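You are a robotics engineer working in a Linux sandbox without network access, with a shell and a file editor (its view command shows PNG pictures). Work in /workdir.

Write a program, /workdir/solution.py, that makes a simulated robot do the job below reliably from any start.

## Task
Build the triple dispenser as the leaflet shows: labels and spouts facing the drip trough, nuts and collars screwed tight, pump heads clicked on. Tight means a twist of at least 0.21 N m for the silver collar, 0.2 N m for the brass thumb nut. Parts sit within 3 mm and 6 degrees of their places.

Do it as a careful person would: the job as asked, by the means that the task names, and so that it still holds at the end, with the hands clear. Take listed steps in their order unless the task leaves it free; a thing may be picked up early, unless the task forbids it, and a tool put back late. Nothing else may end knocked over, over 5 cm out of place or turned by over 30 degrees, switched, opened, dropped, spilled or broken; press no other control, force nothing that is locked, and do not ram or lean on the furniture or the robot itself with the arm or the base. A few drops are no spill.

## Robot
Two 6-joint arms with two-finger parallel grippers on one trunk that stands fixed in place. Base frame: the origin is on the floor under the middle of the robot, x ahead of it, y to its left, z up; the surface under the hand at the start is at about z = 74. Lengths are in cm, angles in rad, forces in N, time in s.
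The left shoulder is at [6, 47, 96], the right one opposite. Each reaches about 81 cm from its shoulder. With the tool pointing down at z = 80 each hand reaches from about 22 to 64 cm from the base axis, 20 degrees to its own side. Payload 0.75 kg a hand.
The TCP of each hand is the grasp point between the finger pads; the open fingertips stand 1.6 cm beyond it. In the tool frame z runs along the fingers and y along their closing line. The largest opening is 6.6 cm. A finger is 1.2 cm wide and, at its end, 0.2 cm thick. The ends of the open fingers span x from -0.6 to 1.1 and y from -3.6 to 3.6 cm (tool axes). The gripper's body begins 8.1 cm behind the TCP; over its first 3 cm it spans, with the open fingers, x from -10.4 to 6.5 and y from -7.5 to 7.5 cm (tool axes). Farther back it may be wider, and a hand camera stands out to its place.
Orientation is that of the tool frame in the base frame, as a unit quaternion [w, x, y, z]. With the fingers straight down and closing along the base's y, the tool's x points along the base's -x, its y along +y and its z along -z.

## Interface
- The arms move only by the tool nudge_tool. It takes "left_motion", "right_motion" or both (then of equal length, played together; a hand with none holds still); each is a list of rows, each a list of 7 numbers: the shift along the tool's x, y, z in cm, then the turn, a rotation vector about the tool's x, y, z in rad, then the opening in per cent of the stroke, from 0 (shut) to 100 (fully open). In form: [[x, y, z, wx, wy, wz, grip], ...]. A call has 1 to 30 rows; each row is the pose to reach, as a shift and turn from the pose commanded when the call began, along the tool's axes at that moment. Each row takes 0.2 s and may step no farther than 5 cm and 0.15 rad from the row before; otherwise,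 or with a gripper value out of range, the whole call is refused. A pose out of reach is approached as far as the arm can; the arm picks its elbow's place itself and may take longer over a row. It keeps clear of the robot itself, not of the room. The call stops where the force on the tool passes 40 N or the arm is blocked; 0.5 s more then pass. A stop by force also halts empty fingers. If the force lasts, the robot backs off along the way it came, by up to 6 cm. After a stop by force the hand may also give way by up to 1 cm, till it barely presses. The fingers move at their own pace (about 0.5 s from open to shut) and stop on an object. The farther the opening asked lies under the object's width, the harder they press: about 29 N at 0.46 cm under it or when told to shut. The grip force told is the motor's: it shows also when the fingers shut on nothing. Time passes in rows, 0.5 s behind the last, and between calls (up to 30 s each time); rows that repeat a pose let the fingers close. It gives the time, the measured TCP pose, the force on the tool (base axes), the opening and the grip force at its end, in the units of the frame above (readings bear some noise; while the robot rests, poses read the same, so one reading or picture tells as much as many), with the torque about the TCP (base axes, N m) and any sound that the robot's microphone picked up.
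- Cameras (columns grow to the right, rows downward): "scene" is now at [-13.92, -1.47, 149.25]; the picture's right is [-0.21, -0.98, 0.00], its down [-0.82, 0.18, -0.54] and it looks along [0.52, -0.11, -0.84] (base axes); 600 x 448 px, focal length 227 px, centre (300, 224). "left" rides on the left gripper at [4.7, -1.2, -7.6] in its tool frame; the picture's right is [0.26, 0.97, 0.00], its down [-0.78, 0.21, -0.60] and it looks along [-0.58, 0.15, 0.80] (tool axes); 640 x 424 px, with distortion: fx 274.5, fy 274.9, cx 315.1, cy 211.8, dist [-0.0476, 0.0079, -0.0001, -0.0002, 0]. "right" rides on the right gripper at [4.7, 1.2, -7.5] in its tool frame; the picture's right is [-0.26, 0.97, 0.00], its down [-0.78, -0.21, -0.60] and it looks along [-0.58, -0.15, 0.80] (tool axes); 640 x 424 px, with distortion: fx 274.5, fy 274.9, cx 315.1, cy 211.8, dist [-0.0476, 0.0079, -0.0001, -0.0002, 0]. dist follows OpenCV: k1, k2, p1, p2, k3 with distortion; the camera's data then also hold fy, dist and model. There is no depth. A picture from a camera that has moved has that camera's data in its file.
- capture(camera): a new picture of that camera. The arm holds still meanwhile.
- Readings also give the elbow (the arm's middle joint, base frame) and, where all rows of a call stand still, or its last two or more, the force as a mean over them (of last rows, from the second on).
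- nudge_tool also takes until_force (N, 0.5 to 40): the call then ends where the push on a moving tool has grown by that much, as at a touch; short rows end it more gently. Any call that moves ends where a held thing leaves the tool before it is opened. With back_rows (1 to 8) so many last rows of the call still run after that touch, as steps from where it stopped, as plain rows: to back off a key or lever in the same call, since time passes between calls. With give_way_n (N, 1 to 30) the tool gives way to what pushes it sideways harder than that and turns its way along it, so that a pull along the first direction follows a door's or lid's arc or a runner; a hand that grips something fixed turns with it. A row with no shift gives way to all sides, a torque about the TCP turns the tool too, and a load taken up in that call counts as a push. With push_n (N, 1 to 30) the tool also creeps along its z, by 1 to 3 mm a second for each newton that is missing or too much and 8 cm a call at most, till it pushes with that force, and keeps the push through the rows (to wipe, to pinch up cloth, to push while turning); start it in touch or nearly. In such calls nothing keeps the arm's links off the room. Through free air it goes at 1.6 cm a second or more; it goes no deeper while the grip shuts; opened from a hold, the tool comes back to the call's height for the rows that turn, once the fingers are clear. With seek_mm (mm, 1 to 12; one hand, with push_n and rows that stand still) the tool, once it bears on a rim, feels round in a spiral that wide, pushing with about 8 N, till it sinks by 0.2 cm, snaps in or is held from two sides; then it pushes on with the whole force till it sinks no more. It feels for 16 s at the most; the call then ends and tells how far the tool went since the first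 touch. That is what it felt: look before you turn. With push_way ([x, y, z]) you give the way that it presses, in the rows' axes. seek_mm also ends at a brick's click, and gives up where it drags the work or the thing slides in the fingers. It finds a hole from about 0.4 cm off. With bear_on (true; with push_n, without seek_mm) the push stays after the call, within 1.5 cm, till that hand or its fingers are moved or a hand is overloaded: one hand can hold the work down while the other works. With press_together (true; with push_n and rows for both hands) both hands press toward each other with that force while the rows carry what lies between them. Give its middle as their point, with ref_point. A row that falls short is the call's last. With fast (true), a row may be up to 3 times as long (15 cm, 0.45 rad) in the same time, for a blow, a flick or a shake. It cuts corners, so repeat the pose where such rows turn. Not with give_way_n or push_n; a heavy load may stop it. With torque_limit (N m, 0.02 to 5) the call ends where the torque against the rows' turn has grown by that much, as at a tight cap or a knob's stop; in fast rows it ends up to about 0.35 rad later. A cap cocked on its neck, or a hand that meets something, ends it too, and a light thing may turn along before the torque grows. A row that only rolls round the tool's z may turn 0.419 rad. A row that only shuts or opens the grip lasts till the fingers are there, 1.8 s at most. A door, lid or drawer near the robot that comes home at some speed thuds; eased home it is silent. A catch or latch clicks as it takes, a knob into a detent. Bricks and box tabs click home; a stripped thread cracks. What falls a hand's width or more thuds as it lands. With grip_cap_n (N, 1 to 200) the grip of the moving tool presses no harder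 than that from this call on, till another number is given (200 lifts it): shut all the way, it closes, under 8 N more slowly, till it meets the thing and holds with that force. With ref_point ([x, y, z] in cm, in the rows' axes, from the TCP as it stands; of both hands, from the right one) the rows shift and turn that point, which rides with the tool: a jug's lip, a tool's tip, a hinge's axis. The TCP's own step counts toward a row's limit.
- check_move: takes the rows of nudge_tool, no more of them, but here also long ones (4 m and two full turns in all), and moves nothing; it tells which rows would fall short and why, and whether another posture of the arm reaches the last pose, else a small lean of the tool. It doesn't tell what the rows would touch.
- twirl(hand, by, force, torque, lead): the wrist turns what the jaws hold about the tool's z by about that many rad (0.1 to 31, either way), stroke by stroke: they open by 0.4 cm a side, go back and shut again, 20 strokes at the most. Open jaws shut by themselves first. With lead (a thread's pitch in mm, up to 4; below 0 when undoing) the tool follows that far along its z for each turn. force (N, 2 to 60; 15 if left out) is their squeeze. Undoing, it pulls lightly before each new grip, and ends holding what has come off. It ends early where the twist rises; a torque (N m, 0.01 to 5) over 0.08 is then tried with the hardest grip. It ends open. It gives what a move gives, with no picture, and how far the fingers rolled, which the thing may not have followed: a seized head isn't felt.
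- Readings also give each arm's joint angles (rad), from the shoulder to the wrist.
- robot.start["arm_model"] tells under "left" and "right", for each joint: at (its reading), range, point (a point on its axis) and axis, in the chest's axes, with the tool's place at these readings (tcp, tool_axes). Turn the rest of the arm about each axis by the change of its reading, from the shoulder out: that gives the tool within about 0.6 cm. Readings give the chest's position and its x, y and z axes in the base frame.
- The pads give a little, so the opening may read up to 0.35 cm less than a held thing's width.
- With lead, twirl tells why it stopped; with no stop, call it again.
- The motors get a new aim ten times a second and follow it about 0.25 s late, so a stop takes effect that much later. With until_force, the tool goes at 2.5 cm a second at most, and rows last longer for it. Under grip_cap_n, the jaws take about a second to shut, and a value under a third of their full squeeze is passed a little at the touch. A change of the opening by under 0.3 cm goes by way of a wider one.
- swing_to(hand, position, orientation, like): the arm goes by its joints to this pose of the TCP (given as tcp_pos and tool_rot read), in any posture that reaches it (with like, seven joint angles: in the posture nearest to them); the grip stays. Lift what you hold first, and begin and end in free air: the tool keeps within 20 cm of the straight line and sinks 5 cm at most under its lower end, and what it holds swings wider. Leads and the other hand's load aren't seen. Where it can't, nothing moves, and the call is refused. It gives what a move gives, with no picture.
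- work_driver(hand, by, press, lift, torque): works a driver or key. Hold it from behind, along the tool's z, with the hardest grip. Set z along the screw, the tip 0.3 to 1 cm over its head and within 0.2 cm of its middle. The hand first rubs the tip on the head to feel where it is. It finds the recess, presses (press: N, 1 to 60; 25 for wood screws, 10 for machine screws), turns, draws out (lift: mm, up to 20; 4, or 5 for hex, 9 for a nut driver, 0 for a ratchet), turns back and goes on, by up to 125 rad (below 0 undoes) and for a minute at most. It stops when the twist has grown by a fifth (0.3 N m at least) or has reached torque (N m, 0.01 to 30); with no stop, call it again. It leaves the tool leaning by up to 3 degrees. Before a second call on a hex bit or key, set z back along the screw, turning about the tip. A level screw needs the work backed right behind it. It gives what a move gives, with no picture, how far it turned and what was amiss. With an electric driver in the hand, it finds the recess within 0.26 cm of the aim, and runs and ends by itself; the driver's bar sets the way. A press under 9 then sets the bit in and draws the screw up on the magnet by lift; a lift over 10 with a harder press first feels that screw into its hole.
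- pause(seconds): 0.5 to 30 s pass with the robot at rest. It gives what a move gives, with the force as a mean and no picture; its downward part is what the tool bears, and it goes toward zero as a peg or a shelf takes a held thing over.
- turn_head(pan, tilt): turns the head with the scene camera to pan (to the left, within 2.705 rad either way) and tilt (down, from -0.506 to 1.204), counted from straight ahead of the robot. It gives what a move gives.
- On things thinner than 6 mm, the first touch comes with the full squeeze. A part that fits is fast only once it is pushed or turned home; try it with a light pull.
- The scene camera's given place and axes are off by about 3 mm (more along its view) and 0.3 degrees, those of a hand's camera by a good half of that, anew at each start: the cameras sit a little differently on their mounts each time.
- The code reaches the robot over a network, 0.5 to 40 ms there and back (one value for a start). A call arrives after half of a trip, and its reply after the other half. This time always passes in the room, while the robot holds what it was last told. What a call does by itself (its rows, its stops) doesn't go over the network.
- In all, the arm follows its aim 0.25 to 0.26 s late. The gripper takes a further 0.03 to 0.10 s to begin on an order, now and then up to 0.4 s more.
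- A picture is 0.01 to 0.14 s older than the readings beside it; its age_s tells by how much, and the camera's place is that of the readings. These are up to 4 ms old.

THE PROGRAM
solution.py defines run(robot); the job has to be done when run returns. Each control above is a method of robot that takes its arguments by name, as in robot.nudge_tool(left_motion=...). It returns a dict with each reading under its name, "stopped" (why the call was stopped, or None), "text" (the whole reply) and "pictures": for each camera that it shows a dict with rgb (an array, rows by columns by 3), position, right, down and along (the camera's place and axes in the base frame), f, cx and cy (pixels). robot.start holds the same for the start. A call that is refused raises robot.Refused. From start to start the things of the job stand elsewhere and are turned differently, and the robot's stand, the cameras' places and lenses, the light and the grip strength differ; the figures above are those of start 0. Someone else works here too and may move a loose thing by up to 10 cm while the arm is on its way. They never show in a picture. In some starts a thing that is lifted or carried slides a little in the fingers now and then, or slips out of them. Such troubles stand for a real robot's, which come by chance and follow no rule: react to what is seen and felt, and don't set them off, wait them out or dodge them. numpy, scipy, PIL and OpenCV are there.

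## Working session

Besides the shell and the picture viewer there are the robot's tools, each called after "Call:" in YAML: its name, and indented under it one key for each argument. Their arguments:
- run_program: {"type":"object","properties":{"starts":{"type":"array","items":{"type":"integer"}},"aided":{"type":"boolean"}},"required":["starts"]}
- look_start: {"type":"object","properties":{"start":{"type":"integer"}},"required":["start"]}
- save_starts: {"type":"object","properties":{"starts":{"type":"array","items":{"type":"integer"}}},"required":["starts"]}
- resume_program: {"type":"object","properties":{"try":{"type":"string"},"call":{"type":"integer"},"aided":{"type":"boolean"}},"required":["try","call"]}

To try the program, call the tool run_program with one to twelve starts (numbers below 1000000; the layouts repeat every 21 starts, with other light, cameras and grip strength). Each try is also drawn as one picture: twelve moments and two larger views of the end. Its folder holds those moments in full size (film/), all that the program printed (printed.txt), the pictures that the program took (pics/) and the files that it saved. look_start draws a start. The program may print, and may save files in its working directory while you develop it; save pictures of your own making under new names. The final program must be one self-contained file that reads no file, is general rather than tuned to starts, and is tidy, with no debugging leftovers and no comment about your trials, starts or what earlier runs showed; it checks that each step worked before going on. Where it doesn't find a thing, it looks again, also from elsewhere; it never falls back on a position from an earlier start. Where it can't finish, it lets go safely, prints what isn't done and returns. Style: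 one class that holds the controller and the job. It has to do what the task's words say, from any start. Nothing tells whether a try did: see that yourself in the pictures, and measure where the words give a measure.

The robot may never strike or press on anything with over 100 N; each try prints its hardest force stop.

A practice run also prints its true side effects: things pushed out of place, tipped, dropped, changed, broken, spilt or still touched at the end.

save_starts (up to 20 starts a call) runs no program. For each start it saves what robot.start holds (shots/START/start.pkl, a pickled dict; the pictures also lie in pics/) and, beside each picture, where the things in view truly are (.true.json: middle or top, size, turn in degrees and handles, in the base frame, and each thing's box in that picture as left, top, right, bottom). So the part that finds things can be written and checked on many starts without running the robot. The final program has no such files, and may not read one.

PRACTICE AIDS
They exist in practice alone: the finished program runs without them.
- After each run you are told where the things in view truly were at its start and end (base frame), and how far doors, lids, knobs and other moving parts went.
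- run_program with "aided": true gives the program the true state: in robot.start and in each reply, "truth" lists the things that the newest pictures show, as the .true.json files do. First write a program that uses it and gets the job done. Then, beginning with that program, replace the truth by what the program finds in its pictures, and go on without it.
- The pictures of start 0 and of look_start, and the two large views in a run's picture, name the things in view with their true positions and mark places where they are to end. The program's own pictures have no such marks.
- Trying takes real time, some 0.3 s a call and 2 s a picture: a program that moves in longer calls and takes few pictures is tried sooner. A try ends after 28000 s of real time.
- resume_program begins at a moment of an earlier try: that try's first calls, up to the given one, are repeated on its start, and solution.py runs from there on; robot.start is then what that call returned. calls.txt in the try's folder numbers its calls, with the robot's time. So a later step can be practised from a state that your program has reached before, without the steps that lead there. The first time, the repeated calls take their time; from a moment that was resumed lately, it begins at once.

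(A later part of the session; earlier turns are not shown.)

```bash
cd /workdir && cat src/j_see.py src/k_hand.py
```

```text
    # -------------------------------------------------------------- looking

    @staticmethod
    def eyeing(hand, spot, distance, pitch, yaw):
        """The tool pose from which a hand's camera has a spot in the free part of its picture, and the camera's place."""
        eye = np.array([4.72, -1.24 * side_of(hand), -7.58])
        rot = pitched(0, 0, 0, pitch, yaw)[:3, :3]
        T = pose(spot - rot @ (eye + distance * np.array([-0.28, 0.08 * side_of(hand), 0.957])), rot)
        return T, apply(T, eye)

    def viewpoint(self, spot, distance, normals=(UP,), part=None):
        """A hand and a tool pose whose camera has a free view of a spot, from the side of one of the normals."""
        options = []
        for hand in HANDS:
            for yaw in np.radians(np.arange(-180, 180, 20)):
                for pitch in np.radians(np.arange(-20, 41, 15)):
                    T, eye = self.eyeing(hand, spot, distance, pitch, yaw)
                    facing = max(normal @ (eye - spot) / distance for normal in normals)
                    if facing > 0.3:
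                        cost = 4 * (1 - facing) + strain(hand, T, 59.5)
                        options.append((cost, (cost, hand, T, eye)))

        def cost_of(option):
            cost, hand, T, eye = option
            line = spot + np.outer(np.linspace(0.12, 1, 25), eye - spot)
            hidden = Room(self.world, hand, [part]).distance(line, table=False).min() < 0.8
            return cost + 3 * hidden if np.min(Room(self.world, hand).clearance([T], OPEN)) > 2.5 else np.inf

        chosen = cheapest(options, cost_of)[1]
        return None if chosen is None else chosen[1:3]

    def watch(self, hand, spot, busy):
        """Sets a hand's camera on a spot from the side, clear of the other hand at its pose busy."""
        room = Room(self.world, hand, extra=[(SWEPT, busy)])
        options = [(0.12 * (distance - 30) + 3 * abs(pitch - 0.8) + 1.5 * abs(yaw - 1.05),
                    self.eyeing(hand, spot, distance, pitch, -side_of(hand) * yaw)[0])
                   for distance in (30, 34, 38, 43) for pitch in (0.8, 0.6, 0.4) for yaw in (1.05, 1.3, 0.8, 1.9)]
        now = self.world.tool(hand)
        options += [(cost - 0.8, now) for cost, T in options if norm(gap(now, T) * (1, 1, 1, 25, 25, 25)) < 7.5]
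        for _, T in sorted(options, key=lambda option: option[0]):
            if T is now or strain(hand, T, 59.5) < 1.5:
                if np.min(room.clearance([T], OPEN)) > 2.9:
                    self.grip[hand] = 100.0
                    return None if T is now else self.travel(hand, T)

    def look_from(self, hand, T):
        self.grip[hand] = 100.0
        self.travel(hand, T)
        return self.capture(hand)

    def survey(self):
        """Finds the table and the rack, learns the errors of both arms, and gives views of the whole table."""
        world = self.world
        for hand in HANDS:
            self.anchor(hand)
            self.follow(hand, [parked(hand)], 3.6)
            world.learn_mount(self.robot.capture(camera=hand)["pictures"][hand], hand)
        self.take(self.robot.turn_head(pan=0.0, tilt=0.9))
        scene = self.capture("scene")
        world.table = table_outline(scene)
        for name, area in (("rack", WHOLE_TABLE), ("leaflet", (60, 92, -35, 35))):
            found = Search(world, [scene], area).find(KINDS[name])
            if not found:
                raise Trouble(f"the {name} is not to be seen")
            world.add(KINDS[name], found[0][1])
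        rack, views = world.parts[0], [scene]
        world.observe(scene, world.parts)
        for hand in HANDS:
            side = side_of(hand)
            view = self.look_from(hand, pitched(world.place(rack)[0, 3] - 9, 15 * side, 103, 0.0, -0.26 * side))
            world.observe(view, [rack], world.register(view, [rack], 0.13))
            views += [view] + self.sweep(hand, world.parts)
        return views

    def sweep(self, hand, parts, shift=0.0):
        """Views from all over one hand's half of the table."""
        views, side = [], side_of(hand)
        for x, y, pitch in SWEEP:
            views.append(self.look_from(hand, pitched(x, (y + shift) * side, 103, pitch, -0.26 * side)))
            self.world.observe(views[-1], parts, self.world.register(views[-1], parts))
        return views

    def take_stock(self, views):
        """Adds the things that the views show and that are still missing; gives the names of those not found."""
        world = self.world
        for stock in STOCK:
            for view in views:
                world.aim(view)
            search = Search(world, views)
            for name in stock:
                missing = stock[name] - len(world.named(name))
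                rest = pose(1.4 * UP * (name == "bar"))
                for score, T in search.find(KINDS[name], missing, rest)[:missing] if missing else ():
                    if score < 1:
                        break
                    new = [world.add(KINDS[name], T)]
                    if name == "stand":
                        new += [world.add(KINDS["pump"], T @ pose((5.5 * k, 0, 10.6 - FLANGE)), new[0], SEATED) for k in (-1, 0, 1)]
                    if name == "bar":
                        new.append(world.add(KINDS["rest"], T @ inv(rest)))
                    for part in new:
                        search.leave_out(part.shape, world.place(part))
            for view in views:
                world.observe(view, world.parts, world.register(view, world.parts) if stock is STOCK[0] else ())
        for view in views:
            world.read_labels(view)
        return [name for stock in STOCK for name in stock if len(world.named(name)) < stock[name]]

    def look(self, hand, part=None):
        """Fits what a hand's camera shows, loads included; tells whether a part is where it is thought to be."""
        world = self.world
        view = self.view = self.capture(hand)
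        held = [thing for thing in world.parts if thing.parent in HANDS]
        family = [] if part is None else world.family(part)
        standing_parts = [thing for thing in world.parts if thing not in held + self.lost]
        hints = dict(world.register(view, standing_parts, 0.025))
        there = True
        if part is not None:
            T = hints.get(part, world.place(part))
            seems = T @ inv(world.place(part))
            edges = [outline(view, kin.shape, seems @ world.place(kin), world.blockers(view, kin)) for kin in family]
            score, at = slide(view, part.kind, T, 1.0, 0.12, [np.concatenate(column) for column in zip(*edges)])
            there = score > 0.35
            for kin in family:
                hints[kin] = at @ inv(world.place(part)) @ world.place(kin)
        for thing in held:
            tool, T = world.tool(thing.parent), world.place(thing)
            if thing.parent == hand:
                world.loosen(thing, (0.04, 0.01, 0.06, 0.004, 0.025, 0.004), tool)
            pivot = apply(T, thing.grip.spot)
            swing = np.clip(0.12 / np.linalg.norm(thing.shape.corners - thing.grip.spot, axis=-1).max(), 0.008, 0.04)
            steps = [(np.r_[0.06 * UP, 0, 0, 0], 9), (np.r_[0.06 * np.cross(tool[:3, 1], UP), 0, 0, 0], 4),
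                     (np.r_[0, 0, 0, swing * tool[:3, 1]], int(0.17 / swing))]
            score, step = match(view, outline(view, thing.shape, T, world.blockers(view, thing)), steps, pivot)
            if score > 0.3:
                hints[thing] = stepped(T, step, pivot)
        parts = [thing for thing in standing_parts + held if there or thing not in family]
        found = world.observe(view, parts, [hint for hint in hints.items() if hint[0] in parts])
        return there and (part is None or max(found.get(kin, (0,))[0] for kin in family) > 0.3)

    def seek(self, part, views=()):
        """Finds a part again that is not where it was: nearby first, then all over the table."""
        world, views = self.world, list(views)
        part = part.parent if isinstance(part.parent, Part) and part.parent.name == "stand" else part
        x, y = world.place(part)[:2, 3]
        reach = 13 + np.abs(part.shape.corners[..., :2]).max()
        area = x - reach, x + reach, y - reach, y + reach
        others = [thing for thing in world.parts if thing not in world.family(part)]
        for stage in range(4):
            if stage == 1:
                for distance, normal in ((34, UP), (28, turn((0.5 * np.sign(y), 0, 0)) @ UP)):
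                    where = self.viewpoint(np.array([x, y, TABLE + 2]), distance, [normal], part)
                    if where is not None:
                        views.append(self.look_from(*where))
                        world.observe(views[-1], others, world.register(views[-1], others, 0.025))
            if stage > 1:
                area = WHOLE_TABLE
                views += self.sweep(HANDS[(stage + int(y < 0)) % 2], others)
            if views:
                search = Search(world, views, area, world.family(part))
                rests = [pose(), pose(1.4 * UP)] if part.name == "bar" else [pose()]
                found = [entry for rest in rests for entry in search.find(part.kind, 1, rest)]
                score, T = max(found, key=lambda entry: entry[0], default=(0, None))
                if score > 1:
                    world.put(part, T)
                    part.faces[:] = 0
                    world.observe(views[-1], world.parts)
                    for view in views:
                        world.read_labels(view)
                    return
        raise Trouble(f"the {part.name} is not to be found")

    def label_known(self, bottle):
        """Looks at a bottle's sides till the label's is known, and makes that side its front."""
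        world = self.world
        for looks in range(3):
            first, second = np.sort(bottle.faces)[:1:-1]
            if (first > 0.4 and first > second + 0.4) or (first > -0.2 and second < -0.3):
                side = int(bottle.faces.argmax())
                bottle.local, bottle.faces = spins(bottle.local, 4)[side], np.array([3.0, -1, -1, -1])
                return True
            T = world.place(bottle)
            normals = [-side[:3, 1] for side, seen in zip(spins(T, 4), bottle.faces) if seen > min(-0.3, second - 0.01)]
            where = self.viewpoint(apply(T, (0, 0, 4.5)), 22 + 4 * looks, normals, bottle)
            if where is None or looks == 2:
                return False
            self.grip[where[0]] = 100.0
            self.travel(*where)
            if self.look(where[0], bottle):
                world.read_labels(self.view)
            else:
                self.seek(bottle, [self.view])

    # -------------------------------------------------------------- picking up and setting down

    def source(self, part):
        """The station at which a part lies."""
        T = self.world.place(part)
        return Station(self.world, part, spins(T, 1 if part.kind.alike else 24), 11.0 if part.name == "pump" else HOVER, True)

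    def settle(self, hand, goal, point, within=0.05):
        """Brings the tool to a goal close by, exactly over it and about at its height."""
        for _ in range(2):
            miss = gap(self.world.tool(hand), goal)
            if abs(miss[2]) > 0.2 or norm(miss[3:5]) > 0.025:
                self.follow(hand, [goal], 0.5)
        return self.trim(hand, goal, point, within)

    def grasp(self, part, hold, source):
        """Shuts a hand on a part."""
        world, hand, grip = self.world, hold.hand, hold.grip
        planned = world.place(part)
        tool = inv(planned) @ source.best(hold)[1] @ hold.tool
        self.grip[hand] = 100 * grip.opening / OPEN
        self.travel(hand, shifted(planned @ tool, UP * HOVER))
        world.loosen(part, (0.15, 0.15, 0, 0, 0, 0.02) if part.parent is None else SEATED)
        for heights in ((HOVER - 0.7, 0), (0,)):
            if not self.look(hand, part):
                self.rise(hand)
                self.seek(part, [self.view])
                raise Trouble(f"the {part.name} had been moved")
            if norm(gap(planned, world.place(part))[:3]) > 1.5:
                raise Trouble(f"the {part.name} stands elsewhere")
            goal = world.place(part) @ tool
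            if len(heights) > 1:
                self.follow(hand, [shifted(goal, UP * height) for height in heights], 0.7)
            else:
                self.settle(hand, goal, apply(inv(tool), grip.spot), 0.08)
        if abs(self.set_grip(hand, 0) - grip.width + 0.05) > 0.45:
            self.set_grip(hand, grip.opening)
            self.rise(hand)
            raise Trouble(f"the {part.name} was not caught")
        T, tool = world.place(part), world.tool(hand)
        world.put(part, shifted(T, -tool[:3, 1] * apply(inv(tool) @ T, grip.spot)[1]), hand, np.zeros(6))
        world.loosen(part, (0.1, 0.03, 0.12, 0.01, 0.015, 0.02), tool)
        part.grip = grip

    def rise(self, hand, height=HOVER):
        """Lifts the tool straight up."""
        now = self.world.tool(hand)
        self.follow(hand, [shifted(now, UP * up) for up in np.linspace(0, height, 5)[1:]], 0.8)

    def pick(self, part, hold, source):
        self.grasp(part, hold, source)
        self.rise(hold.hand, source.rise)

    def goal_for(self, part, T, height=0.0):
        """The tool's pose that holds its load at a height over T, turned as little as the load's shape allows."""
        now = self.world.place(part)
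        spin = wrap(yaw_of(inv(T) @ now), 2 * np.pi / part.kind.alike if part.kind.alike else 1e-9)
        T = T @ pose(rot=turn((0, 0, yaw_of(inv(T) @ now) - spin)))
        return shifted(T, UP * height) @ inv(part.local)

    def carry(self, part, poses, height):
        """Takes the load to a height over the handiest of the poses, and gives that pose."""
        hand = part.parent
        hold = Hold(hand, part.grip, inv(part.local), 0, 0)
        station = Station(self.world, part, poses, height)
        T = station.best(hold)[1]
        if T is None:
            T = min(poses, key=lambda T: strain(hand, shifted(T @ hold.tool, UP * height), 60.3))
        self.travel(hand, shifted(T @ hold.tool, UP * height))
        return T

    def release(self, part, T, parent=None):
        """Opens the hand on a part that now stands at T, and rises from it."""
        hand = part.parent
        self.relax(hand)
        self.set_grip(hand, part.grip.loose)
        self.world.put(part, T, parent, STANDING if parent is None else SEATED)
        self.rise(hand)

    def set_down(self, part, poses):
        world, hand = self.world, part.parent
        T = self.carry(part, poses, 1.8)
        self.look(hand)
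        self.follow(hand, [self.goal_for(part, T, height) for height in (1.2, -0.6)], 0.3, False)
        now = world.place(part)
        self.release(part, standing(*now[:2, 3], yaw_of(now)))

    def put_by(self, part, hands=HANDS, keep_out=()):
        """Moves a part to a free spot on the table from which one of the hands takes it easily."""
        world, source, holds = self.world, self.source(part), holds_of(part.kind)
        spots = free_spots(world, part, keep_out)
        grips = np.array([T[:3, 3] for T, _ in spots]).reshape(-1, 3) + UP * (part.kind.grips[0].spot[2] + HOVER)
        first = np.min([np.maximum(reach_cost(hand, grips), best_hold([hold for hold in holds if hold.hand == hand], [source])[0])
                        for hand in HANDS], 0)
        later = np.min([reach_cost(hand, grips) for hand in hands], 0)
        later += 0.015 * np.linalg.norm(grips - world.place(part)[:3, 3], axis=1) + [0.12 * max(4.5 - left, 0) ** 2 for _, left in spots]
        plans = {}

        def cost_of(k):
            station = Station(world, part, spins(spots[k][0], 2 if part.kind.alike == 2 else 24))
            cost, hold = best_hold(holds, [source, station])
            plans[k] = hold, station
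            return 0.5 * cost + later[k]

        bounds = 0.5 * first + later + 0.15
        order = np.argsort(bounds)
        chosen = cheapest([(bounds[k], k) for k in np.r_[order[:30], order[30:1500:21]]], cost_of)[1]
        if chosen is None:
            raise Trouble(f"there is no way to move the {part.name}")
        hold, station = plans[chosen]
        self.pick(part, hold, source)
        self.set_down(part, station.poses)

    # -------------------------------------------------------------- fitting

    def seat_of(self, seat):
        return self.world.place(seat.parent) @ seat.local

    def height(self, part, seat):
        return self.world.place(part)[2, 3] - self.seat_of(seat)[2, 3]

    def align(self, part, seat, height):
        """Holds the load exactly over its seat, by what the hand's camera shows of both."""
        hand = part.parent
        for _ in range(3):
            self.look(hand)
            goal = self.goal_for(part, self.seat_of(seat), height)
            miss = gap(self.world.place(part), goal @ part.local)
            if norm(miss[:2]) < 0.06 and abs(miss[5]) < 0.008 and abs(miss[2]) < 0.3:
                break
            self.settle(hand, goal, part.local[:3, 3])

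    def lower(self, part, seat, height, speed=0.3):
        start = self.height(part, seat)
        self.follow(part.parent, [self.goal_for(part, self.seat_of(seat), level) for level in np.linspace(start, height, 5)[1:]], speed, False)

    def wiggle(self, part, seat, height, radius):
        """Circles with a light push, so that the load finds its way in."""
        hand, targets = part.parent, []
        goal = self.goal_for(part, self.seat_of(seat), height)
        twist = radius / max(np.abs(part.shape.corners[..., 0]).max(), 4) * (part.kind.alike > 0)
        for k in range(1, 25):
            size, angle = min(k / 12, 1, (24 - k) / 3), k * np.pi / 3.3
            step = size * np.r_[radius * np.cos(angle), radius * np.sin(angle), 0, 0, 0, twist * np.sin(0.62 * angle)]
            targets.append(joints_for(hand, self.world.as_read(hand, stepped(goal, step))))
        self.drive(hand, targets, False)

    def insert(self, part, seat):
        """Lowers the load into its seat, past each level at which it may catch."""
        self.carry(part, spins(self.seat_of(seat), part.kind.alike or 24), seat.catches[0] + 1.2)
        for catch in seat.catches:
            if self.height(part, seat) > catch + 1.5:
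                self.lower(part, seat, catch + 0.7, 0.6)
            for radius in (0.15, 0.25, 0.35):
                self.align(part, seat, catch + 0.5)
                self.lower(part, seat, catch - 0.9)
                if self.height(part, seat) > catch - 0.35:
                    self.wiggle(part, seat, catch - 0.9, radius)
                if self.height(part, seat) < catch - 0.35:
                    break
                self.rise(part.parent, 0.7)
            else:
                raise Trouble(f"the {part.name} does not go in")
        if self.height(part, seat) > 1.2:
            self.lower(part, seat, 0.7, 0.6)
        self.lower(part, seat, -0.7)
        if self.height(part, seat) > 0.3:
            self.wiggle(part, seat, -0.9, 0.15)
        if self.height(part, seat) > 0.4:
            raise Trouble(f"the {part.name} does not go all the way in")
        self.release(part, self.goal_for(part, self.seat_of(seat)) @ part.local, seat.parent)

    def fetch(self, part, seat):
        """Picks a part up in a way that suits its seat, by way of a handier spot if need be."""
        holds = [hold for hold in holds_of(part.kind) if not (seat.screwed and hold.pitch)]
        target = Station(self.world, part, spins(self.seat_of(seat), part.kind.alike or 24), seat.catches[0] + 1.2)
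        least, easiest = best_hold(holds, [target])
        if easiest is None:
            raise Trouble(f"the place of the {part.name} is out of reach")
        for detour in (2.5, 5.0, np.inf):
            if part.name not in BOTTLES or self.label_known(part):
                source = self.source(part)
                cost, hold = best_hold(holds, [source, target], np.inf if part.name == "pump" else least + detour)
                if hold is not None and (cost < least + detour or part.name == "pump"):
                    return self.pick(part, hold, source)
            if part.name != "pump":
                self.put_by(part, [easiest.hand])
        raise Trouble(f"the {part.name} cannot be brought to its place")
```

```bash
cd /workdir && cat src/l_job.py exp/dev.py exp/r2.py dry.py build.py devlib.py lg.sh ov.py
```

```text
    # -------------------------------------------------------------- the job

    def persist(self, action, *args):
        """Tries an action anew after each trouble."""
        for left in range(5, -1, -1):
            try:
                return action(*args)
            except Trouble as trouble:
                if not left:
                    raise
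                self.recover(trouble)

    def recover(self, trouble):
        for hand in HANDS:
            part = self.load(hand)
            if part is not None and self.world.readings[hand].width < part.grip.width - 0.6:
                now = self.world.place(part)
                self.world.put(part, standing(*now[:2, 3], yaw_of(now)))
                self.seek(part)

    def bring_rack(self):
        """Clears a lane and slides the rack to where the arms reach all its seats from straight above."""
        world = self.world
        rack = world.named("rack")[0]
        home = standing(*HOME, np.copysign(np.pi / 2, yaw_of(world.place(rack)))) @ pose((0, -ROW, 0))
        for _ in range(12):
            T = world.place(rack)
            way = gap(T, home)
            if norm(way[:2]) < 1.2 and abs(way[5]) < 0.12:
                return
            lane = [stepped(T, way * share) for share in np.linspace(0, 1, 7)]
            room = Room(world, None, world.parts, [(rack.shape, at) for at in lane[1:]])
            blocking = [part for part in world.parts if part.kind.grips and part is not rack and part.parent is None
                        and world.place(part)[2, 3] < TABLE + 0.5
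                        and room.distance(apply(world.place(part), part.shape.skin), table=False).min() < 1.5]
            if blocking:
                part = max(blocking, key=lambda thing: thing.shape.box[1][2])
                hands = ["right"] if part.name in ("collar", "head") else HANDS
                self.put_by(part, hands, [(rack.shape, at) for at in lane])
            else:
                self.drag(rack, lane)
        raise Trouble("the rack does not get to its place")

    def drag(self, rack, lane):
        world, source = self.world, self.source(rack)
        for count in (7, 4, 2):
            hold = best_hold(holds_of(rack.kind), [source] + [Station(world, rack, [T]) for T in lane[1:count]])[1]
            if hold is not None:
                break
        else:
            raise Trouble("the rack is out of reach")
        self.grasp(rack, hold, source)
        hand, goal = hold.hand, lane[count - 1] @ inv(rack.local)
        self.follow(hand, [T @ inv(rack.local) for T in lane[1:count]], 0.8, False)
        aim = goal
        for _ in range(3):
            miss = gap(world.tool(hand), goal) * (1, 1, 0, 0, 0, 1)
            if norm(miss[:2]) < 0.4:
                break
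            aim = stepped(aim, 0.8 * miss)
            self.follow(hand, [aim], 0.8, False)
        now = world.place(rack)
        self.release(rack, standing(*now[:2, 3], yaw_of(now)))
        self.grip[hand] = 100.0
        self.rise(hand, 7.0)
        world.loosen(rack, (0.5, 0.5, 0, 0, 0, 0.1))
        if not self.look(hand, rack):
            self.seek(rack, [self.view])

    def fit(self, part, seat):
        if part.parent not in HANDS:
            self.fetch(part, seat)
        self.insert(part, seat)
        part.fitted = True

    def fill(self, name, seats):
        """Fits the parts of a name into the seats, pairing them from right to left."""
        world = self.world
        parts = sorted(world.named(name), key=lambda part: world.place(part)[1, 3])
        for part, seat in zip(parts, sorted(seats, key=lambda seat: self.seat_of(seat)[1, 3])):
            self.persist(self.fit, part, seat)

    def build(self):
        world = self.world
        views = self.survey()
        for shift in (-4, 4):
            if self.take_stock(views):
                views += [view for hand in HANDS for view in self.sweep(hand, world.parts, shift)]
            else:
                break
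        self.assemble()

    def assemble(self):
        world = self.world
        rack = world.named("rack")[0]
        self.persist(self.bring_rack)
        self.fill("trough", [Seat(rack, (0, GUTTER, POCKET), [PLATE - POCKET])])
        self.fill("grid", [Seat(world.named("trough")[0], (0, 0, 0.28), [2.27])])
        pockets = [Seat(rack, (k * PITCH, ROW, POCKET), [PLATE - POCKET]) for k in (-1, 0, 1)]
        for name, seat in sorted(zip(BOTTLES, pockets), key=lambda pair: self.seat_of(pair[1])[1, 3]):
            self.fill(name, [seat])
        self.fill("sleeve", [Seat(rack, (x, ROW, PLATE), [ROD_TOP - PLATE]) for x in (-ROD, ROD)])
        self.fill("bar", [Seat(rack, (0, ROW, PLATE + SLEEVE), [POCKET + BOTTLE - PLATE - SLEEVE, ROD_TOP - PLATE - SLEEVE])])
import pickle,time,os,traceback
NAME={'dispenser rack':'rack','shampoo bottle':'shampoo','white pump':'pump','conditioner bottle':'conditioner','body wash bottle':'body wash','spacer sleeve':'sleeve','lock bar':'bar','drip trough':'trough','drip grid':'grid','silver collar':'collar','black pump head':'head','brass thumb nut':'nut'}
cv2.setNumThreads(1)
def f1(v,n=1): return '['+' '.join(f'{x:.{n}f}' for x in np.ravel(v))+']'
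class Spy:
    def __init__(s,robot,owner): s.r=robot;s.o=owner;s.start=robot.start;s.n=0;s.clock=0;s.truth=None
    def __getattr__(s,k):
        f=getattr(s.r,k)
        def g(**a):
            s.n+=1;r=f(**a);s.clock=r.get('clock',s.clock);s.truth=r.get('truth',s.truth) if k=='capture' else s.truth;s.reply=r
            t=r.get('text','')
            snd=[l for l in t.splitlines() if any(w in l.lower() for w in('sound','click','thud','crack','heard'))]
            if r.get('stopped') or snd: s.o.say('  !',k,r.get('stopped'),*snd)
            if k=='twirl' or a.get('seek_mm'): s.o.say('  TEXT',{x:y for x,y in a.items() if 'motion' not in x},[l for l in t.splitlines() if not l.startswith(('left_','right_','chest','head','clock'))])
            return r
        return g
class Dev(Builder):
    def __init__(s,robot):
        s.f=open('log.txt','w');s.plays=[];s.k=0;s.step='';s.short=[];s.shots=[]
        super().__init__(robot);s.robot=Spy(robot,s)
    def say(s,*a): print(f'{s.robot.clock:5.0f} c{s.robot.n}',*a,file=s.f,flush=True)
    def state(s):
        W=s.world;ix=lambda p:W.parts.index(p) if isinstance(p,Part) else p
        return dict(mean=W.mean,cov=W.cov,table=W.table,parts=[(p.name,p.slot,ix(p.parent),p.local,p.faces,p.fitted,p.grip and p.kind.grips.index(p.grip)) for p in W.parts],aim=s.aim,grip=s.grip,learned=s.learned,rd={h:vars(r) for h,r in W.readings.items()},n=s.robot.n)
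    def restore(s,d):
        W=s.world;W.mean,W.cov,W.table=d['mean'].copy(),d['cov'].copy(),d['table'];W.parts=[Part(KINDS[p[0]],p[1]) for p in d['parts']]
        for p,(_,_,par,loc,fa,fit,g) in zip(W.parts,d['parts']): p.parent=W.parts[par] if isinstance(par,int) else par;p.local=loc;p.faces=fa;p.fitted=fit;p.grip=None if g is None else p.kind.grips[g]
        s.aim,s.grip,s.learned=d['aim'],d['grip'],d['learned'];s.robot.n=d['n']
    def play(s,hand,aims,**o):
        a0,q0=s.aim[hand],s.joints(hand);r=super().play(hand,aims,**o);h=s.load(hand)
        s.plays.append(dict(h=hand,n=s.robot.n,t=s.robot.clock,a0=joints_for(hand,a0),q0=q0,aims=[joints_for(hand,T) for T in aims],q=s.joints(hand),stop=r['stopped'],load=h and h.name,step=s.step,f=s.world.readings[hand].force,fn=[x.name for x in traceback.extract_stack()[-6:-1]]));return r
    def mark(s,name):
        pickle.dump(s.plays,open('plays.pkl','wb'))
        pickle.dump(s.state(),open(f'state{s.robot.n}.pkl','wb'));s.say('==',name)
    def true_of(s,p):
        T=s.world.place(p);c=[]
        for t in s.robot.truth or []:
            if NAME.get(t['name'])==p.name:
                X=standing(*t['centre'][:2],np.radians(t['yaw']),t['foot_top_z'][0])@pose((0,1.7*(p.name=='head'),0));c.append((norm(gap(T,X)[:3]),X))
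        return min(c,key=lambda a:a[0])[1] if c else None
    def err(s,p):
        X=s.true_of(p)
        if X is None: return '-'
        T=s.world.place(p);return f1((T-X)[:3,3])+(f'{np.degrees(wrap(yaw_of(T)-yaw_of(X),2*np.pi/p.kind.alike)):.0f}' if p.kind.alike else '')
    def capture(s,camera):
        r=s.robot.capture(camera=camera);s.k+=1;s.pic=r['pictures'][camera]
        if os.path.exists('/workdir/KEEP'): pickle.dump(dict(h=camera,pic={**s.pic,'rgb':cv2.imencode('.png',s.pic['rgb'])[1]},truth=r.get('truth'),state=s.state()),open(f'shot{s.k}.pkl','wb'))
        return s.world.view(s.pic,camera)
    def overlay(s,v,text):
        W=s.world;im=np.ascontiguousarray(v.rgb[...,::-1])
        for p in W.parts:
            px=outline(v,p.shape,W.place(p))[1]
            if len(px): px=outline(v,p.shape,W.place(p),W.blockers(v,p))[1]
            for x,y in px.round().astype(int): im[y,x]=(0,255,0) if p.parent in HANDS else (0,0,255)
        cv2.putText(im,f'{s.k} {text}',(4,418),0,.6,(0,255,255),2);cv2.imwrite(f'o{s.k:03}.jpg',im,[1,92])
    def look(s,hand,part=None):
        ok=super().look(hand,part);h=s.load(hand);W=s.world;p=part or h
        s.say(f'   look#{s.k}',hand[0],p and p.name,ok,p and s.err(p),'rack',s.err(W.parts[0]),*([f'in {f1(apply(h.local,h.grip.spot),2)}'] if h else []),getattr(s,'scores',''))
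        s.overlay(s.view,f'{s.step}');return ok
    def grasp(s,part,hold,source):
        s.step='grasp '+part.name;s.say('grasp',part.name,hold.hand,hold.pitch,f1(s.world.place(part)[:3,3]));super().grasp(part,hold,source);s.say('  width',s.world.readings[hold.hand].width)
    def set_down(s,part,poses): s.step='down '+part.name;super().set_down(part,poses);s.say('down',part.name,f1(s.world.place(part)[:3,3]))
    def off(s,part,seat): T=s.world.place(part);g=gap(s.goal_for(part,s.seat_of(seat))@part.local,T);return f1(g[:3],2)+f1(np.degrees(g[3:]))
    def align(s,part,seat,height): s.step='align '+part.name;super().align(part,seat,height);s.say('  aligned',s.off(part,seat))
    def lower(s,part,seat,height,*a): super().lower(part,seat,height,*a);s.say(f'  lower {height:.2f}',s.off(part,seat))
    def wiggle(s,part,seat,*a): super().wiggle(part,seat,*a);s.say('  wiggle',s.off(part,seat));s.short.append('~')
    def seek(s,part,*a): s.say('seek',part.name);s.short.append('seek:'+part.name);super().seek(part,*a);s.say('  found',f1(s.world.place(part)[:3,3]),s.err(part))
    def label_known(s,b): f=f1(b.faces);k=super().label_known(b);s.say('label',b.name,f,k);return k
    def recover(s,t): s.say('TROUBLE',t);s.short.append(f'<{t}>');super().recover(t)
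    def fit(s,part,seat): s.mark('fit '+part.name);super().fit(part,seat);s.short.append(part.name[:2])
    def drag(s,rack,lane): s.mark('drag');super().drag(rack,lane);s.say('dragged',f1(s.world.place(rack)[:2,3]),f'{np.degrees(yaw_of(s.world.place(rack))):.0f}')
    def assemble(s):
        s.mark('assemble');pickle.dump([(p.name,s.world.place(p),p.faces) for p in s.world.parts]+[('table',s.world.table,0)],open('world.pkl','wb'));super().assemble()
def guarded(b,f):
    t=time.time()
    try: f()
    except Trouble as e: b.short.append(f'FAIL {e}');b.say('FAIL',e)
    except Exception: b.short.append(traceback.format_exc()[-500:]);b.say(traceback.format_exc())
    b.mark('end');print(*b.short,f'| real {time.time()-t:.0f} cpu {time.process_time():.0f}')
def run(robot):
    b=Dev(robot);guarded(b,b.build)
def tr(b,name):
    return [(t['centre'],t['foot_top_z'],t['yaw']) for t in b.robot.truth or [] if NAME.get(t['name'])==name and t['foot_top_z'][0]>76.5]
def probe_screw(b,part,seat):
    W=b.world
    b.mark('screw '+part.name)
    b.persist(b.fetch,part,seat);hand=part.parent
    b.carry(part,spins(b.seat_of(seat),24),seat.catches[0]+1.2)
    for catch in seat.catches:
        if b.height(part,seat)>catch+1.5: b.lower(part,seat,catch+.7,.6)
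        b.align(part,seat,catch+.5);b.mark('over')
        b.lower(part,seat,catch-.9)
        if b.height(part,seat)>catch-.35: b.wiggle(part,seat,catch-.9,.15)
    b.lower(part,seat,b.height(part,seat)-.9)
    b.look(hand);b.say('rest',b.off(part,seat),tr(b,part.name));b.mark('rests')
    b.relax(hand)
    for k in range(5):
        r=b.take(b.robot.twirl(hand=hand,by=6.28 if k<2 else 12.5,force=15,torque=.3,lead=2.0));b.guess_aim(hand)
        v=b.capture(hand);b.overlay(v,'twirl');b.say('twirled',b.off(part,seat),tr(b,part.name),W.readings[hand].width,f1(b.joints(hand),2))
        if r['stopped'] or 'tight' in r['text'] or 'twist' in r['text']: break
    b.grip[hand]=100*part.grip.loose/OPEN
    b.release(part,b.seat_of(seat),seat.parent);b.anchor(hand)
def probe_head(b,part,seat):
    W=b.world;b.mark('head')
    b.persist(b.fetch,part,seat);hand=part.parent
    b.carry(part,[b.seat_of(seat)],seat.catches[0]+1.2)
    b.align(part,seat,seat.catches[0]+.5);b.mark('over')
    for h in (.2,-.4,-1,-1.6,-2.2,-2.8,-3.4):
        b.lower(part,seat,h);b.say('  F',f1(W.readings[hand].force))
        if 'click' in b.robot.reply['text']: break
    b.look(hand);b.say('rest',b.off(part,seat),tr(b,part.name))
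    b.release(part,b.seat_of(seat),seat.parent);b.look(hand);b.say(tr(b,part.name))
def steps(b):
    b.take_stock(b.survey());b.mark('stock')
    W=b.world;rack=W.named('rack')[0];by_y=lambda ps:sorted(ps,key=lambda p:W.place(p)[1,3]);right=lambda ss:min(ss,key=lambda s:b.seat_of(s)[1,3])
    def t(f,*a):
        try: f(*a)
        except Trouble as e:
            b.say('FAIL',e);b.short.append(str(e))
            for h in HANDS:
                if b.load(h): p=b.load(h);b.release(p,W.place(p))
    bottle=by_y([W.named(n)[0] for n in BOTTLES])[0];bottle.faces[:]=(3,-1,-1,-1)
    b.persist(b.fit,bottle,right([Seat(rack,(k*PITCH,ROW,POCKET),[PLATE-POCKET]) for k in(-1,1)]))
    b.persist(b.fit,by_y(W.named('pump'))[-1],Seat(bottle,(0,0,BOTTLE-FLANGE),[9.55,2.55]))
    near=lambda n:min(W.named(n),key=lambda p:norm(W.place(p)[:2,3]-(38,-35)))
    t(probe_screw,b,near('collar'),Seat(bottle,(0,0,11.2),[4.75,3.1,1.6],True))
    t(probe_head,b,near('head'),Seat(bottle,(0,0,BOTTLE-FLANGE+11.9),[1.0]))
    b.persist(b.fit,near('sleeve'),right([Seat(rack,(x,ROW,PLATE),[ROD_TOP-PLATE]) for x in(-ROD,ROD)]))
    t(probe_screw,b,near('nut'),right([Seat(rack,(x,ROW,11.2),[1.3],True) for x in(-ROD,ROD)]))
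def run(robot):
    b=Dev(robot);guarded(b,lambda:steps(b))
import os;os.environ['OMP_NUM_THREADS']=os.environ['OPENBLAS_NUM_THREADS']='1'
from t8 import *
import time,traceback
class Dry(Builder):
    """kinematic dry run of the planner"""
    def __init__(s,n):
        s.world=W=World();s.aim={};s.grip={h:100. for h in HANDS};s.learned={h:np.zeros((2,6)) for h in HANDS};s.out=[];s.rows=0
        for h in HANDS: s.jump(h,parked(h))
        tr={}
        for f in glob.glob(f'shots/{n}/pics/*.true.json'):
            d=json.load(open(f));d=d if isinstance(d,list) else d.get('things',d)
            for t in d: tr[(t['name'],tuple(np.round(t['centre'],0)))]=t
        ws=sorted(f for k in range(n,400,21) for f in glob.glob(f'runs/*_start{k}/world.pkl'))
        seen=pickle.load(open(ws[-1],'rb')) if ws else []
        its=items_of(list(tr.values()));W.table=np.array([[22,-62],[22,62],[100,62],[100,-62.]])
        for k,T,_ in seen:
            if k=='table': W.table=T
            elif k=='leaflet' or k in('nut','collar','head','sleeve') and not any(norm(gap(T,X)[:2])<2 for _,X in its) and sum(a==k for a,_ in its)<STOCK[k!='nut'][k]: its.append((k,T))
        P=[T for k,T in its if k=='pump'];mid=np.mean([T[:3,3] for T in P],0);st=W.add(KINDS['stand'],standing(*mid[:2],yaw_of(P[0])))
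        for k,T in its:
            if k not in('pump','leaflet'): T[2,3]=TABLE+1.4*(k=='bar')
            p=W.add(KINDS[k],T,st if k=='pump' else None);p.faces[0]=3
            if k=='bar': W.add(KINDS['rest'],shifted(T,-1.4*UP))
    def jump(s,h,T,w=None):
        r=Reading.__new__(Reading);r.pose=T;r.joints=joints_for(h,T);r.width=s.grip[h]*OPEN/100 or (s.want if w is None else w);s.world.note(h,r);s.aim[h]=T
    def drive(s,h,targets,learn=True,**o): s.jump(h,tool_at(h,targets[-1]));s.rows+=len(targets)+3;return dict(stopped=None)
    def play(s,h,aims,**o): s.jump(h,s.world.readings[h].pose);s.rows+=6
    def look(s,h,part=None): s.rows+=1;return True
    def grasp(s,part,hold,source):
        s.want=hold.grip.width;s.out.append(f'{part.name[:4]}:{hold.hand[0]}{hold.pitch}');super().grasp(part,hold,source)
    def set_down(s,part,poses): super().set_down(part,poses);s.out[-1]+='>'+str(s.world.place(part)[:2,3].round().astype(int).tolist()).replace(' ','')
    def recover(s,t): raise t
    def screw(s,part,seat): s.release(part,s.seat_of(seat),seat.parent)
if __name__=='__main__':
    for n in map(int,sys.argv[1:]):
        b=Dry(n);t=time.process_time()
        try: b.assemble()
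        except Trouble as e: b.out.append('!!! '+str(e))
        print(n,*b.out,f'| {b.rows*.2:.0f}s cpu {time.process_time()-t:.0f}',flush=True)
import glob,sys,base64,zlib
parts=sorted(glob.glob('/workdir/src/[a-z]_*.py'))
src=''.join(open(f).read() for f in parts)
for extra in sys.argv[1:]:
    if extra.endswith('.pkl'): src+='\n\nimport base64,zlib,pickle\nSTATE=pickle.loads(zlib.decompress(base64.b64decode(%r)))\n'%base64.b64encode(zlib.compress(open(extra,'rb').read())).decode()
    else: src+='\n\n'+open(extra).read()
open('/workdir/solution.py','w').write(src)
import pickle,json,sys,glob
_src=''.join(open(f).read() for f in sorted(glob.glob('/workdir/src/[a-z]_*.py')))
exec(compile(_src,'/workdir/v/all.py','exec'))
open('/workdir/v/all.py','w').write(_src)
#!/bin/bash
# lg.sh run_start [from-pattern] [n]
sed 's/\b0\././g;s/  */ /g;s/(the readings.*//;s/; the commanded.*//' runs/$1/log.txt | awk -v p="$2" 'p==""||$0~p{f=1} f' | cut -c1-${W:-140} | head -${3:-40}
import sys,cv2,numpy as np
# ov.py run ids... [cols=3] [scale=1]
a=[x for x in sys.argv[1:] if '=' not in x];o=dict(x.split('=') for x in sys.argv[1:] if '=' in x);c=int(o.get('cols',3));sc=float(o.get('scale',1));ims=[];run=None
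for x in a:
    if 'start' in x: run=x;continue
    im=cv2.imread(f'runs/{run}/o{int(x):03}.jpg')
    if 'crop' in o: x0,y0,x1,y1=map(int,o['crop'].split(','));im=im[y0:y1,x0:x1]
    ims.append(cv2.resize(im,None,fx=sc,fy=sc,interpolation=cv2.INTER_AREA if sc<1 else cv2.INTER_CUBIC))
ims+=[0*ims[0]]*(-len(ims)%c)
cv2.imwrite('v/a.png',np.vstack([np.hstack(ims[i:i+c]) for i in range(0,len(ims),c)]))
```

View /workdir/start0/pics/000_scene.png

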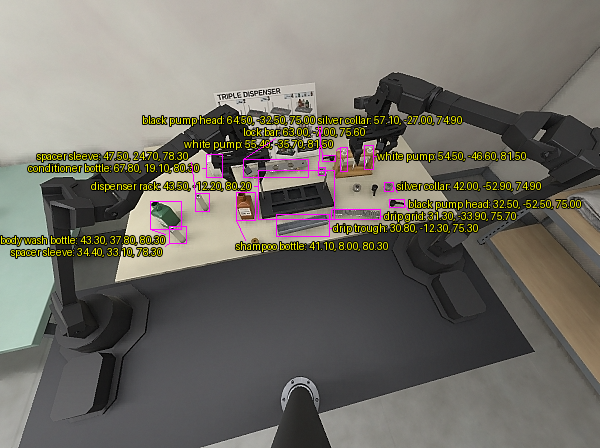

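```bash
cd /workdir && ls runs | tail -20; ls runs/013_start0 | head -30; W=220 ./lg.sh 013_start0 "screw collar" 60; nproc; free -g
```

```text
008_start5
009_start10
009_start14
009_start15
009_start3
010_start0
010_start1
010_start10
010_start12
010_start14
010_start15
010_start3
010_start6
011_start11
011_start4
011_start9
012_start11
013_start0
013_start16
013_start17
calls.txt
film
film.png
log.txt
o014.jpg
o015.jpg
o016.jpg
o017.jpg
o018.jpg
o019.jpg
o020.jpg
o021.jpg
o022.jpg
o023.jpg
o024.jpg
o025.jpg
o026.jpg
o027.jpg
o028.jpg
o029.jpg
o030.jpg
o031.jpg
o032.jpg
o033.jpg
o034.jpg
o035.jpg
o036.jpg
o037.jpg
o038.jpg
o039.jpg
 158 c103 == screw collar
 158 c103 grasp collar right 0 [44.7 -39.4 74.0]
 162 c105 look#27 r collar True [2.7 13.5 -.0] rack [.4 .0 .0]-0 
 164 c107 look#28 r collar True [2.7 13.5 -.0] rack [.4 .0 .0]-0 
 168 c111 width 3.17
 174 c114 lower 5.45 [.19 .09 5.61][.5 -.4 .0]
 174 c115 look#29 r collar True [-10.7 8.0 17.7] rack [.4 .0 .0]-0 in [.16 .00 .47] 
 181 c124 look#30 r collar True [-10.9 7.9 17.0] rack [.4 .0 .0]-0 in [.19 .01 .46] 
 181 c124 aligned [.03 .02 4.98][-.4 -1.2 -.0]
 181 c124 == over
 184 c125 lower 3.85 [.01 .05 4.00][.2 -.4 .0]
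 184 c126 look#31 r collar True [-10.9 7.9 16.0] rack [.4 .0 .0]-0 in [.17 .01 .42] 
 187 c130 look#32 r collar True [-10.9 7.9 15.7] rack [.4 .0 .0]-0 in [.15 .01 .45] 
 187 c130 aligned [.04 .03 3.73][-.1 .4 .0]
 187 c130 == over
 190 c131 lower 2.20 [.06 -.07 2.09][-.1 .1 -.0]
 190 c132 look#33 r collar True [-10.9 7.8 14.1] rack [.4 .0 .0]-0 in [.14 .00 .44] 
 195 c138 look#34 r collar True [-10.9 7.9 13.8] rack [.4 .0 .0]-0 in [.15 -.01 .42] 
 195 c138 aligned [-.01 -.02 1.81][-.4 1.0 .0]
 195 c138 == over
 197 c139 lower .70 [-.04 -.05 .94][-.1 -.1 -.0]
 199 c140 lower .04 [.16 .10 .90][.4 -.6 .0]
 199 c141 look#35 r collar True [-10.8 8.0 12.9] rack [.4 .0 .0]-0 in [.14 .00 .44] 
 199 c141 rest [.12 .09 .90][-.3 -.1 -.0] []
 199 c141 == rests
 238 c143 TEXT {'hand': 'right', 'by': 6.28, 'force': 15, 'torque': .3, 'lead': 2.0} ['fingers rolled: 6.283', 'strokes: 5']
 238 c144 twirled [.17 -.25 .88][.0 -.5 -.0] [] 4.93 [.60 .50 1.44 .02 1.14 .07]
 281 c145 TEXT {'hand': 'right', 'by': 6.28, 'force': 15, 'torque': .3, 'lead': 2.0} ['fingers rolled: 6.283', 'strokes: 4']
 281 c146 twirled [.22 -.12 .97][-.0 -.7 -.0] [] 6.61 [.60 .50 1.44 .02 1.14 .06]
 321 c147 ! twirl the grip shut on nothing
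 321 c147 TEXT {'hand': 'right', 'by': 12.5, 'force': 15, 'torque': .3, 'lead': 2.0} ['fingers rolled: 1.1', 'strokes: 2', 'stopped: the grip shut on nothing']
 321 c148 twirled [.31 -.12 .58][.3 -1.2 .0] [] .0 [.60 .50 1.45 .01 1.11 .30]
 326 c152 == head
 326 c152 grasp head right 0 [42.9 -46.7 74.0]
 331 c154 look#39 r head True [9.7 4.1 -.0]-95 rack [.4 .0 .0]-0 
 334 c156 look#40 r head True [9.7 4.1 -.0]-95 rack [.4 .0 .0]-0 
 338 c160 width 2.24
 343 c163 look#41 r head True [-18.1 15.3 18.5]90 rack [.4 .0 .0]-0 in [.28 .00 .41] 
 350 c171 look#42 r head True [-18.3 15.1 17.1]91 rack [.4 .0 .0]-0 in [.29 .02 .40] 
 350 c171 aligned [.00 .03 1.32][-.3 -.1 -.2]
 350 c171 == over
 353 c172 lower .20 [.04 -.03 .33][-.2 -.2 -.3]
 353 c172 F [.4 -.1 1.5]
 354 c173 lower -.40 [.08 -.03 -.31][-.1 -.1 -.1]
 354 c173 F [.7 .6 1.5]
 355 c174 lower -1.00 [.12 -.00 -.88][-.1 -.1 -.1]
 355 c174 F [1.1 -.1 1.1]
 356 c175 lower -1.60 [.13 -.03 -1.52][-.2 -.2 -.1]
 356 c175 F [.9 -.2 1.5]
 358 c176 lower -2.20 [.09 -.03 -2.15][-.1 -.1 -.1]
 358 c176 F [1.4 -.2 1.5]
 359 c177 lower -2.80 [.05 -.06 -2.75][-.1 -.2 -.2]
 359 c177 F [.9 .6 2.1]
 360 c178 lower -3.40 [.03 -.08 -3.28][-.1 -.2 -.2]
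 360 c178 F [.1 .9 1.1]
 360 c179 look#43 r head True [-18.3 15.0 12.4]91 rack [.4 .0 .0]-0 in [.31 .02 .39] 
 360 c179 rest [.02 -.09 -3.31][-.1 .2 -.1] []
 364 c183 look#44 r None True None rack [.4 .0 .0]-0 
 364 c183 []
 364 c183 == fit sleeve
2
               total        used        free      shared  buff/cache   available
Mem:               3           0           3           0           0           3
Swap:              0           0           0
```

```bash
cd /workdir && grep -h '  ! ' runs/01[0-3]*/log.txt | sed 's/^ *[0-9]* c[0-9]* *//' | cut -c1-260 | sort | uniq -c | sort -rn | head -20; W=200 ./lg.sh 011_start11 "== drag" 14; W=200 ./lg.sh 013_start17 "screw nut" 30; cat t8.py | head -30
```

```text
     18 ! twirl the jaws are shut, and hold nothing
      4 ! twirl the grip shut on nothing
      2 ! twirl the grip shut on nothing heard: thud
      1 ! twirl the grip shut on nothing heard: thud, thud, thud
      1 ! nudge_tool stopped in row 8 (right hand): the held thing left the tool; the commanded pose is now the measured one
      1 ! nudge_tool stopped in row 8 (right hand): the force on the tool passed its limit at 50 N (the readings are from after the stop); the commanded pose is now the measured one
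      1 ! nudge_tool stopped in row 8 (right hand): the force on the tool passed its limit at 43 N (the readings are from after the stop); the commanded pose is now the measured one
      1 ! nudge_tool stopped in row 7 (right hand): the force on the tool passed its limit at 46 N (the readings are from after the stop); the commanded pose is now the measured one
      1 ! nudge_tool stopped in row 7 (left hand): the force on the tool passed its limit at 49 N (the readings are from after the stop); the commanded pose is now the measured one
      1 ! nudge_tool stopped in row 5 (right hand): the force on the tool passed its limit at 42 N (the readings are from after the stop); the commanded pose is now the measured one
      1 ! nudge_tool stopped in row 5 (left hand): the force on the tool passed its limit at 45 N (the readings are from after the stop); the commanded pose is now the measured one
      1 ! nudge_tool stopped in row 5 (left hand): the force on the tool passed its limit at 44 N (the readings are from after the stop); the commanded pose is now the measured one
      1 ! nudge_tool stopped in row 4 (right hand): the force on the tool passed its limit at 46 N (the readings are from after the stop); the commanded pose is now the measured one
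      1 ! nudge_tool stopped in row 3 (right hand): the force on the tool passed its limit at 42 N (the readings are from after the stop); the commanded pose is now the measured one
      1 ! nudge_tool stopped in row 2 (right hand): the force on the tool passed its limit at 44 N (the readings are from after the stop); the commanded pose is now the measured one
      1 ! nudge_tool stopped in row 17 (left hand): the arm was blocked; the commanded pose is now the measured one
      1 ! nudge_tool stopped in row 15 (left hand): the arm was blocked; the commanded pose is now the measured one
      1 ! nudge_tool None heard: thud
      1 ! nudge_tool None heard: snap
 204 c121 == drag
 204 c121 grasp rack left 14 [46.1 3.2 74.0]
 213 c124 look#29 l rack True [.3 -.0 .0]0 rack [.3 -.0 .0]0 
 216 c126 look#30 l rack True [.3 -.0 .0]0 rack [.3 -.0 .0]0 
 221 c129 width 1.06
 229 c131 ! nudge_tool stopped in row 17 (left hand): the arm was blocked
 232 c132 ! nudge_tool stopped in row 15 (left hand): the arm was blocked
 242 c138 look#31 l rack True [.3 -.2 .0]0 rack [.3 -.2 .0]0 
 242 c138 dragged [32.0 -7.2] 88
 242 c138 == drag
 242 c138 grasp rack right 0 [32.0 -7.2 74.0]
 253 c141 look#32 r rack True [.2 .0 .0]0 rack [.2 .0 .0]0 
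 256 c143 look#33 r rack True [.2 .0 .0]0 rack [.2 .0 .0]0 
 261 c148 width 1.08
 440 c307 == screw nut
 440 c307 grasp nut left 0 [34.2 20.4 74.0]
 444 c309 look#62 l nut True - rack [.7 .2 .0]0 
 446 c311 look#63 l nut True - rack [.7 .2 .0]0 
 453 c318 width 2.41
 460 c322 look#64 l nut True - rack [.7 .2 .0]0 in [-.09 .01 .63] 
 468 c326 down nut [27.7 11.7 74.0]
 468 c326 grasp nut left 0 [27.7 11.7 74.0]
 470 c328 look#65 l nut True - rack [.7 .2 .0]0 
 472 c330 look#66 l nut True - rack [.7 .2 .0]0 
 479 c337 width 2.44
 482 c340 look#67 l nut True - rack [.7 .2 .0]0 in [-.23 .05 .89] 
 489 c344 down nut [27.5 9.4 74.0]
 489 c344 grasp nut right 7 [27.5 9.4 74.0]
 498 c347 look#68 r nut True - rack [.7 .2 .0]0 
 501 c349 look#69 r nut True - rack [.7 .2 .0]0 
 504 c352 width 2.51
 510 c355 look#70 r nut True - rack [.7 .2 .0]0 in [-.04 -.05 .97] 
 513 c356 ! nudge_tool stopped in row 8 (right hand): the force on the tool passed its limit at 50 N 
 516 c359 down nut [27.2 -25.8 74.0]
 516 c359 TROUBLE the nut cannot be brought to its place
 516 c359 grasp nut right 0 [27.2 -25.8 74.0]
 521 c361 look#71 r nut True - rack [.7 .2 .0]0 
 524 c363 look#72 r nut True - rack [.7 .2 .0]0 
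 528 c368 width 2.45
 534 c371 lower 2.00 [.27 .23 2.41][.7 -.5 -.0]
 534 c372 look#73 r nut True - rack [.7 .2 .0]0 in [-.00 -.04 .90] 
 539 c377 look#74 r nut True - rack [.7 .2 .0]0 in [-.02 -.04 .90] 
 539 c377 aligned [-.00 -.01 1.71][.5 .1 .0]
 539 c377 == over
from ba import *
NAME={'dispenser rack':'rack','shampoo bottle':'shampoo','white pump':'pump','conditioner bottle':'conditioner','body wash bottle':'body wash','spacer sleeve':'sleeve','lock bar':'bar','drip trough':'trough','drip grid':'grid','silver collar':'collar','black pump head':'head','brass thumb nut':'nut'}
def items_of(tr):
    out=[]
    for t in tr:
        k=NAME.get(t['name'])
        if k is None: print('?',t['name']);continue
        T=standing(*t['centre'][:2],np.radians(t['yaw']),t['foot_top_z'][0])
        if k=='head': T=T@pose((0,1.7,0))
        out.append((k,T))
    return out
if __name__=='__main__':
    S={}
    rng=np.random.default_rng(0)
    for s in(1,3,5,10,12,14,15,18):
        st,log=pickle.load(open(f'runs/008_start{s}/log.pkl','rb'))
        its=items_of(log[0]['truth']);items=[(KINDS[k].shape,T) for k,T in its]
        for l in log[:11]:
            v=View(l['pic'])
            if l['h']!='scene':
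                openmask(v,l['h']);coarse(v,items);n,ok,_=fitcam(v,items)
                if ok<.5: continue
            lg=np.log(v.smooth+4);F=np.dstack([lg[...,0]-lg[...,1],lg[...,1]-lg[...,2],lg[...,1]])
            P=np.c_[rng.uniform(25,70,1500),rng.uniform(-55,55,1500),np.full(1500,74)];px=v.project(P);px=px[v.shows(px)];f=v.sample(F,px);base=np.median(f,0)
            eye=v.T[:3,3];P=P[v.shows(v.project(P))];hid=np.zeros(len(P),bool)
            for sh,T in items: hid|=sh.hides(apply(inv(T),eye),apply(inv(T),P),-.5)
            S.setdefault('table',[]).append((f-base)[~hid][:200]);S.setdefault('base',[]).append(base[None])
            for (k,T),(sh,_) in zip(its,items):
                sol=sh.solids[-1] if k=='sleeve' else None
                P=rng.uniform((-15,-7,0),(15,7,13),(4000,3)) if k in('rack','bar','trough','grid') else rng.uniform((-3,-3,0),(3,3,13),(4000,3))
```

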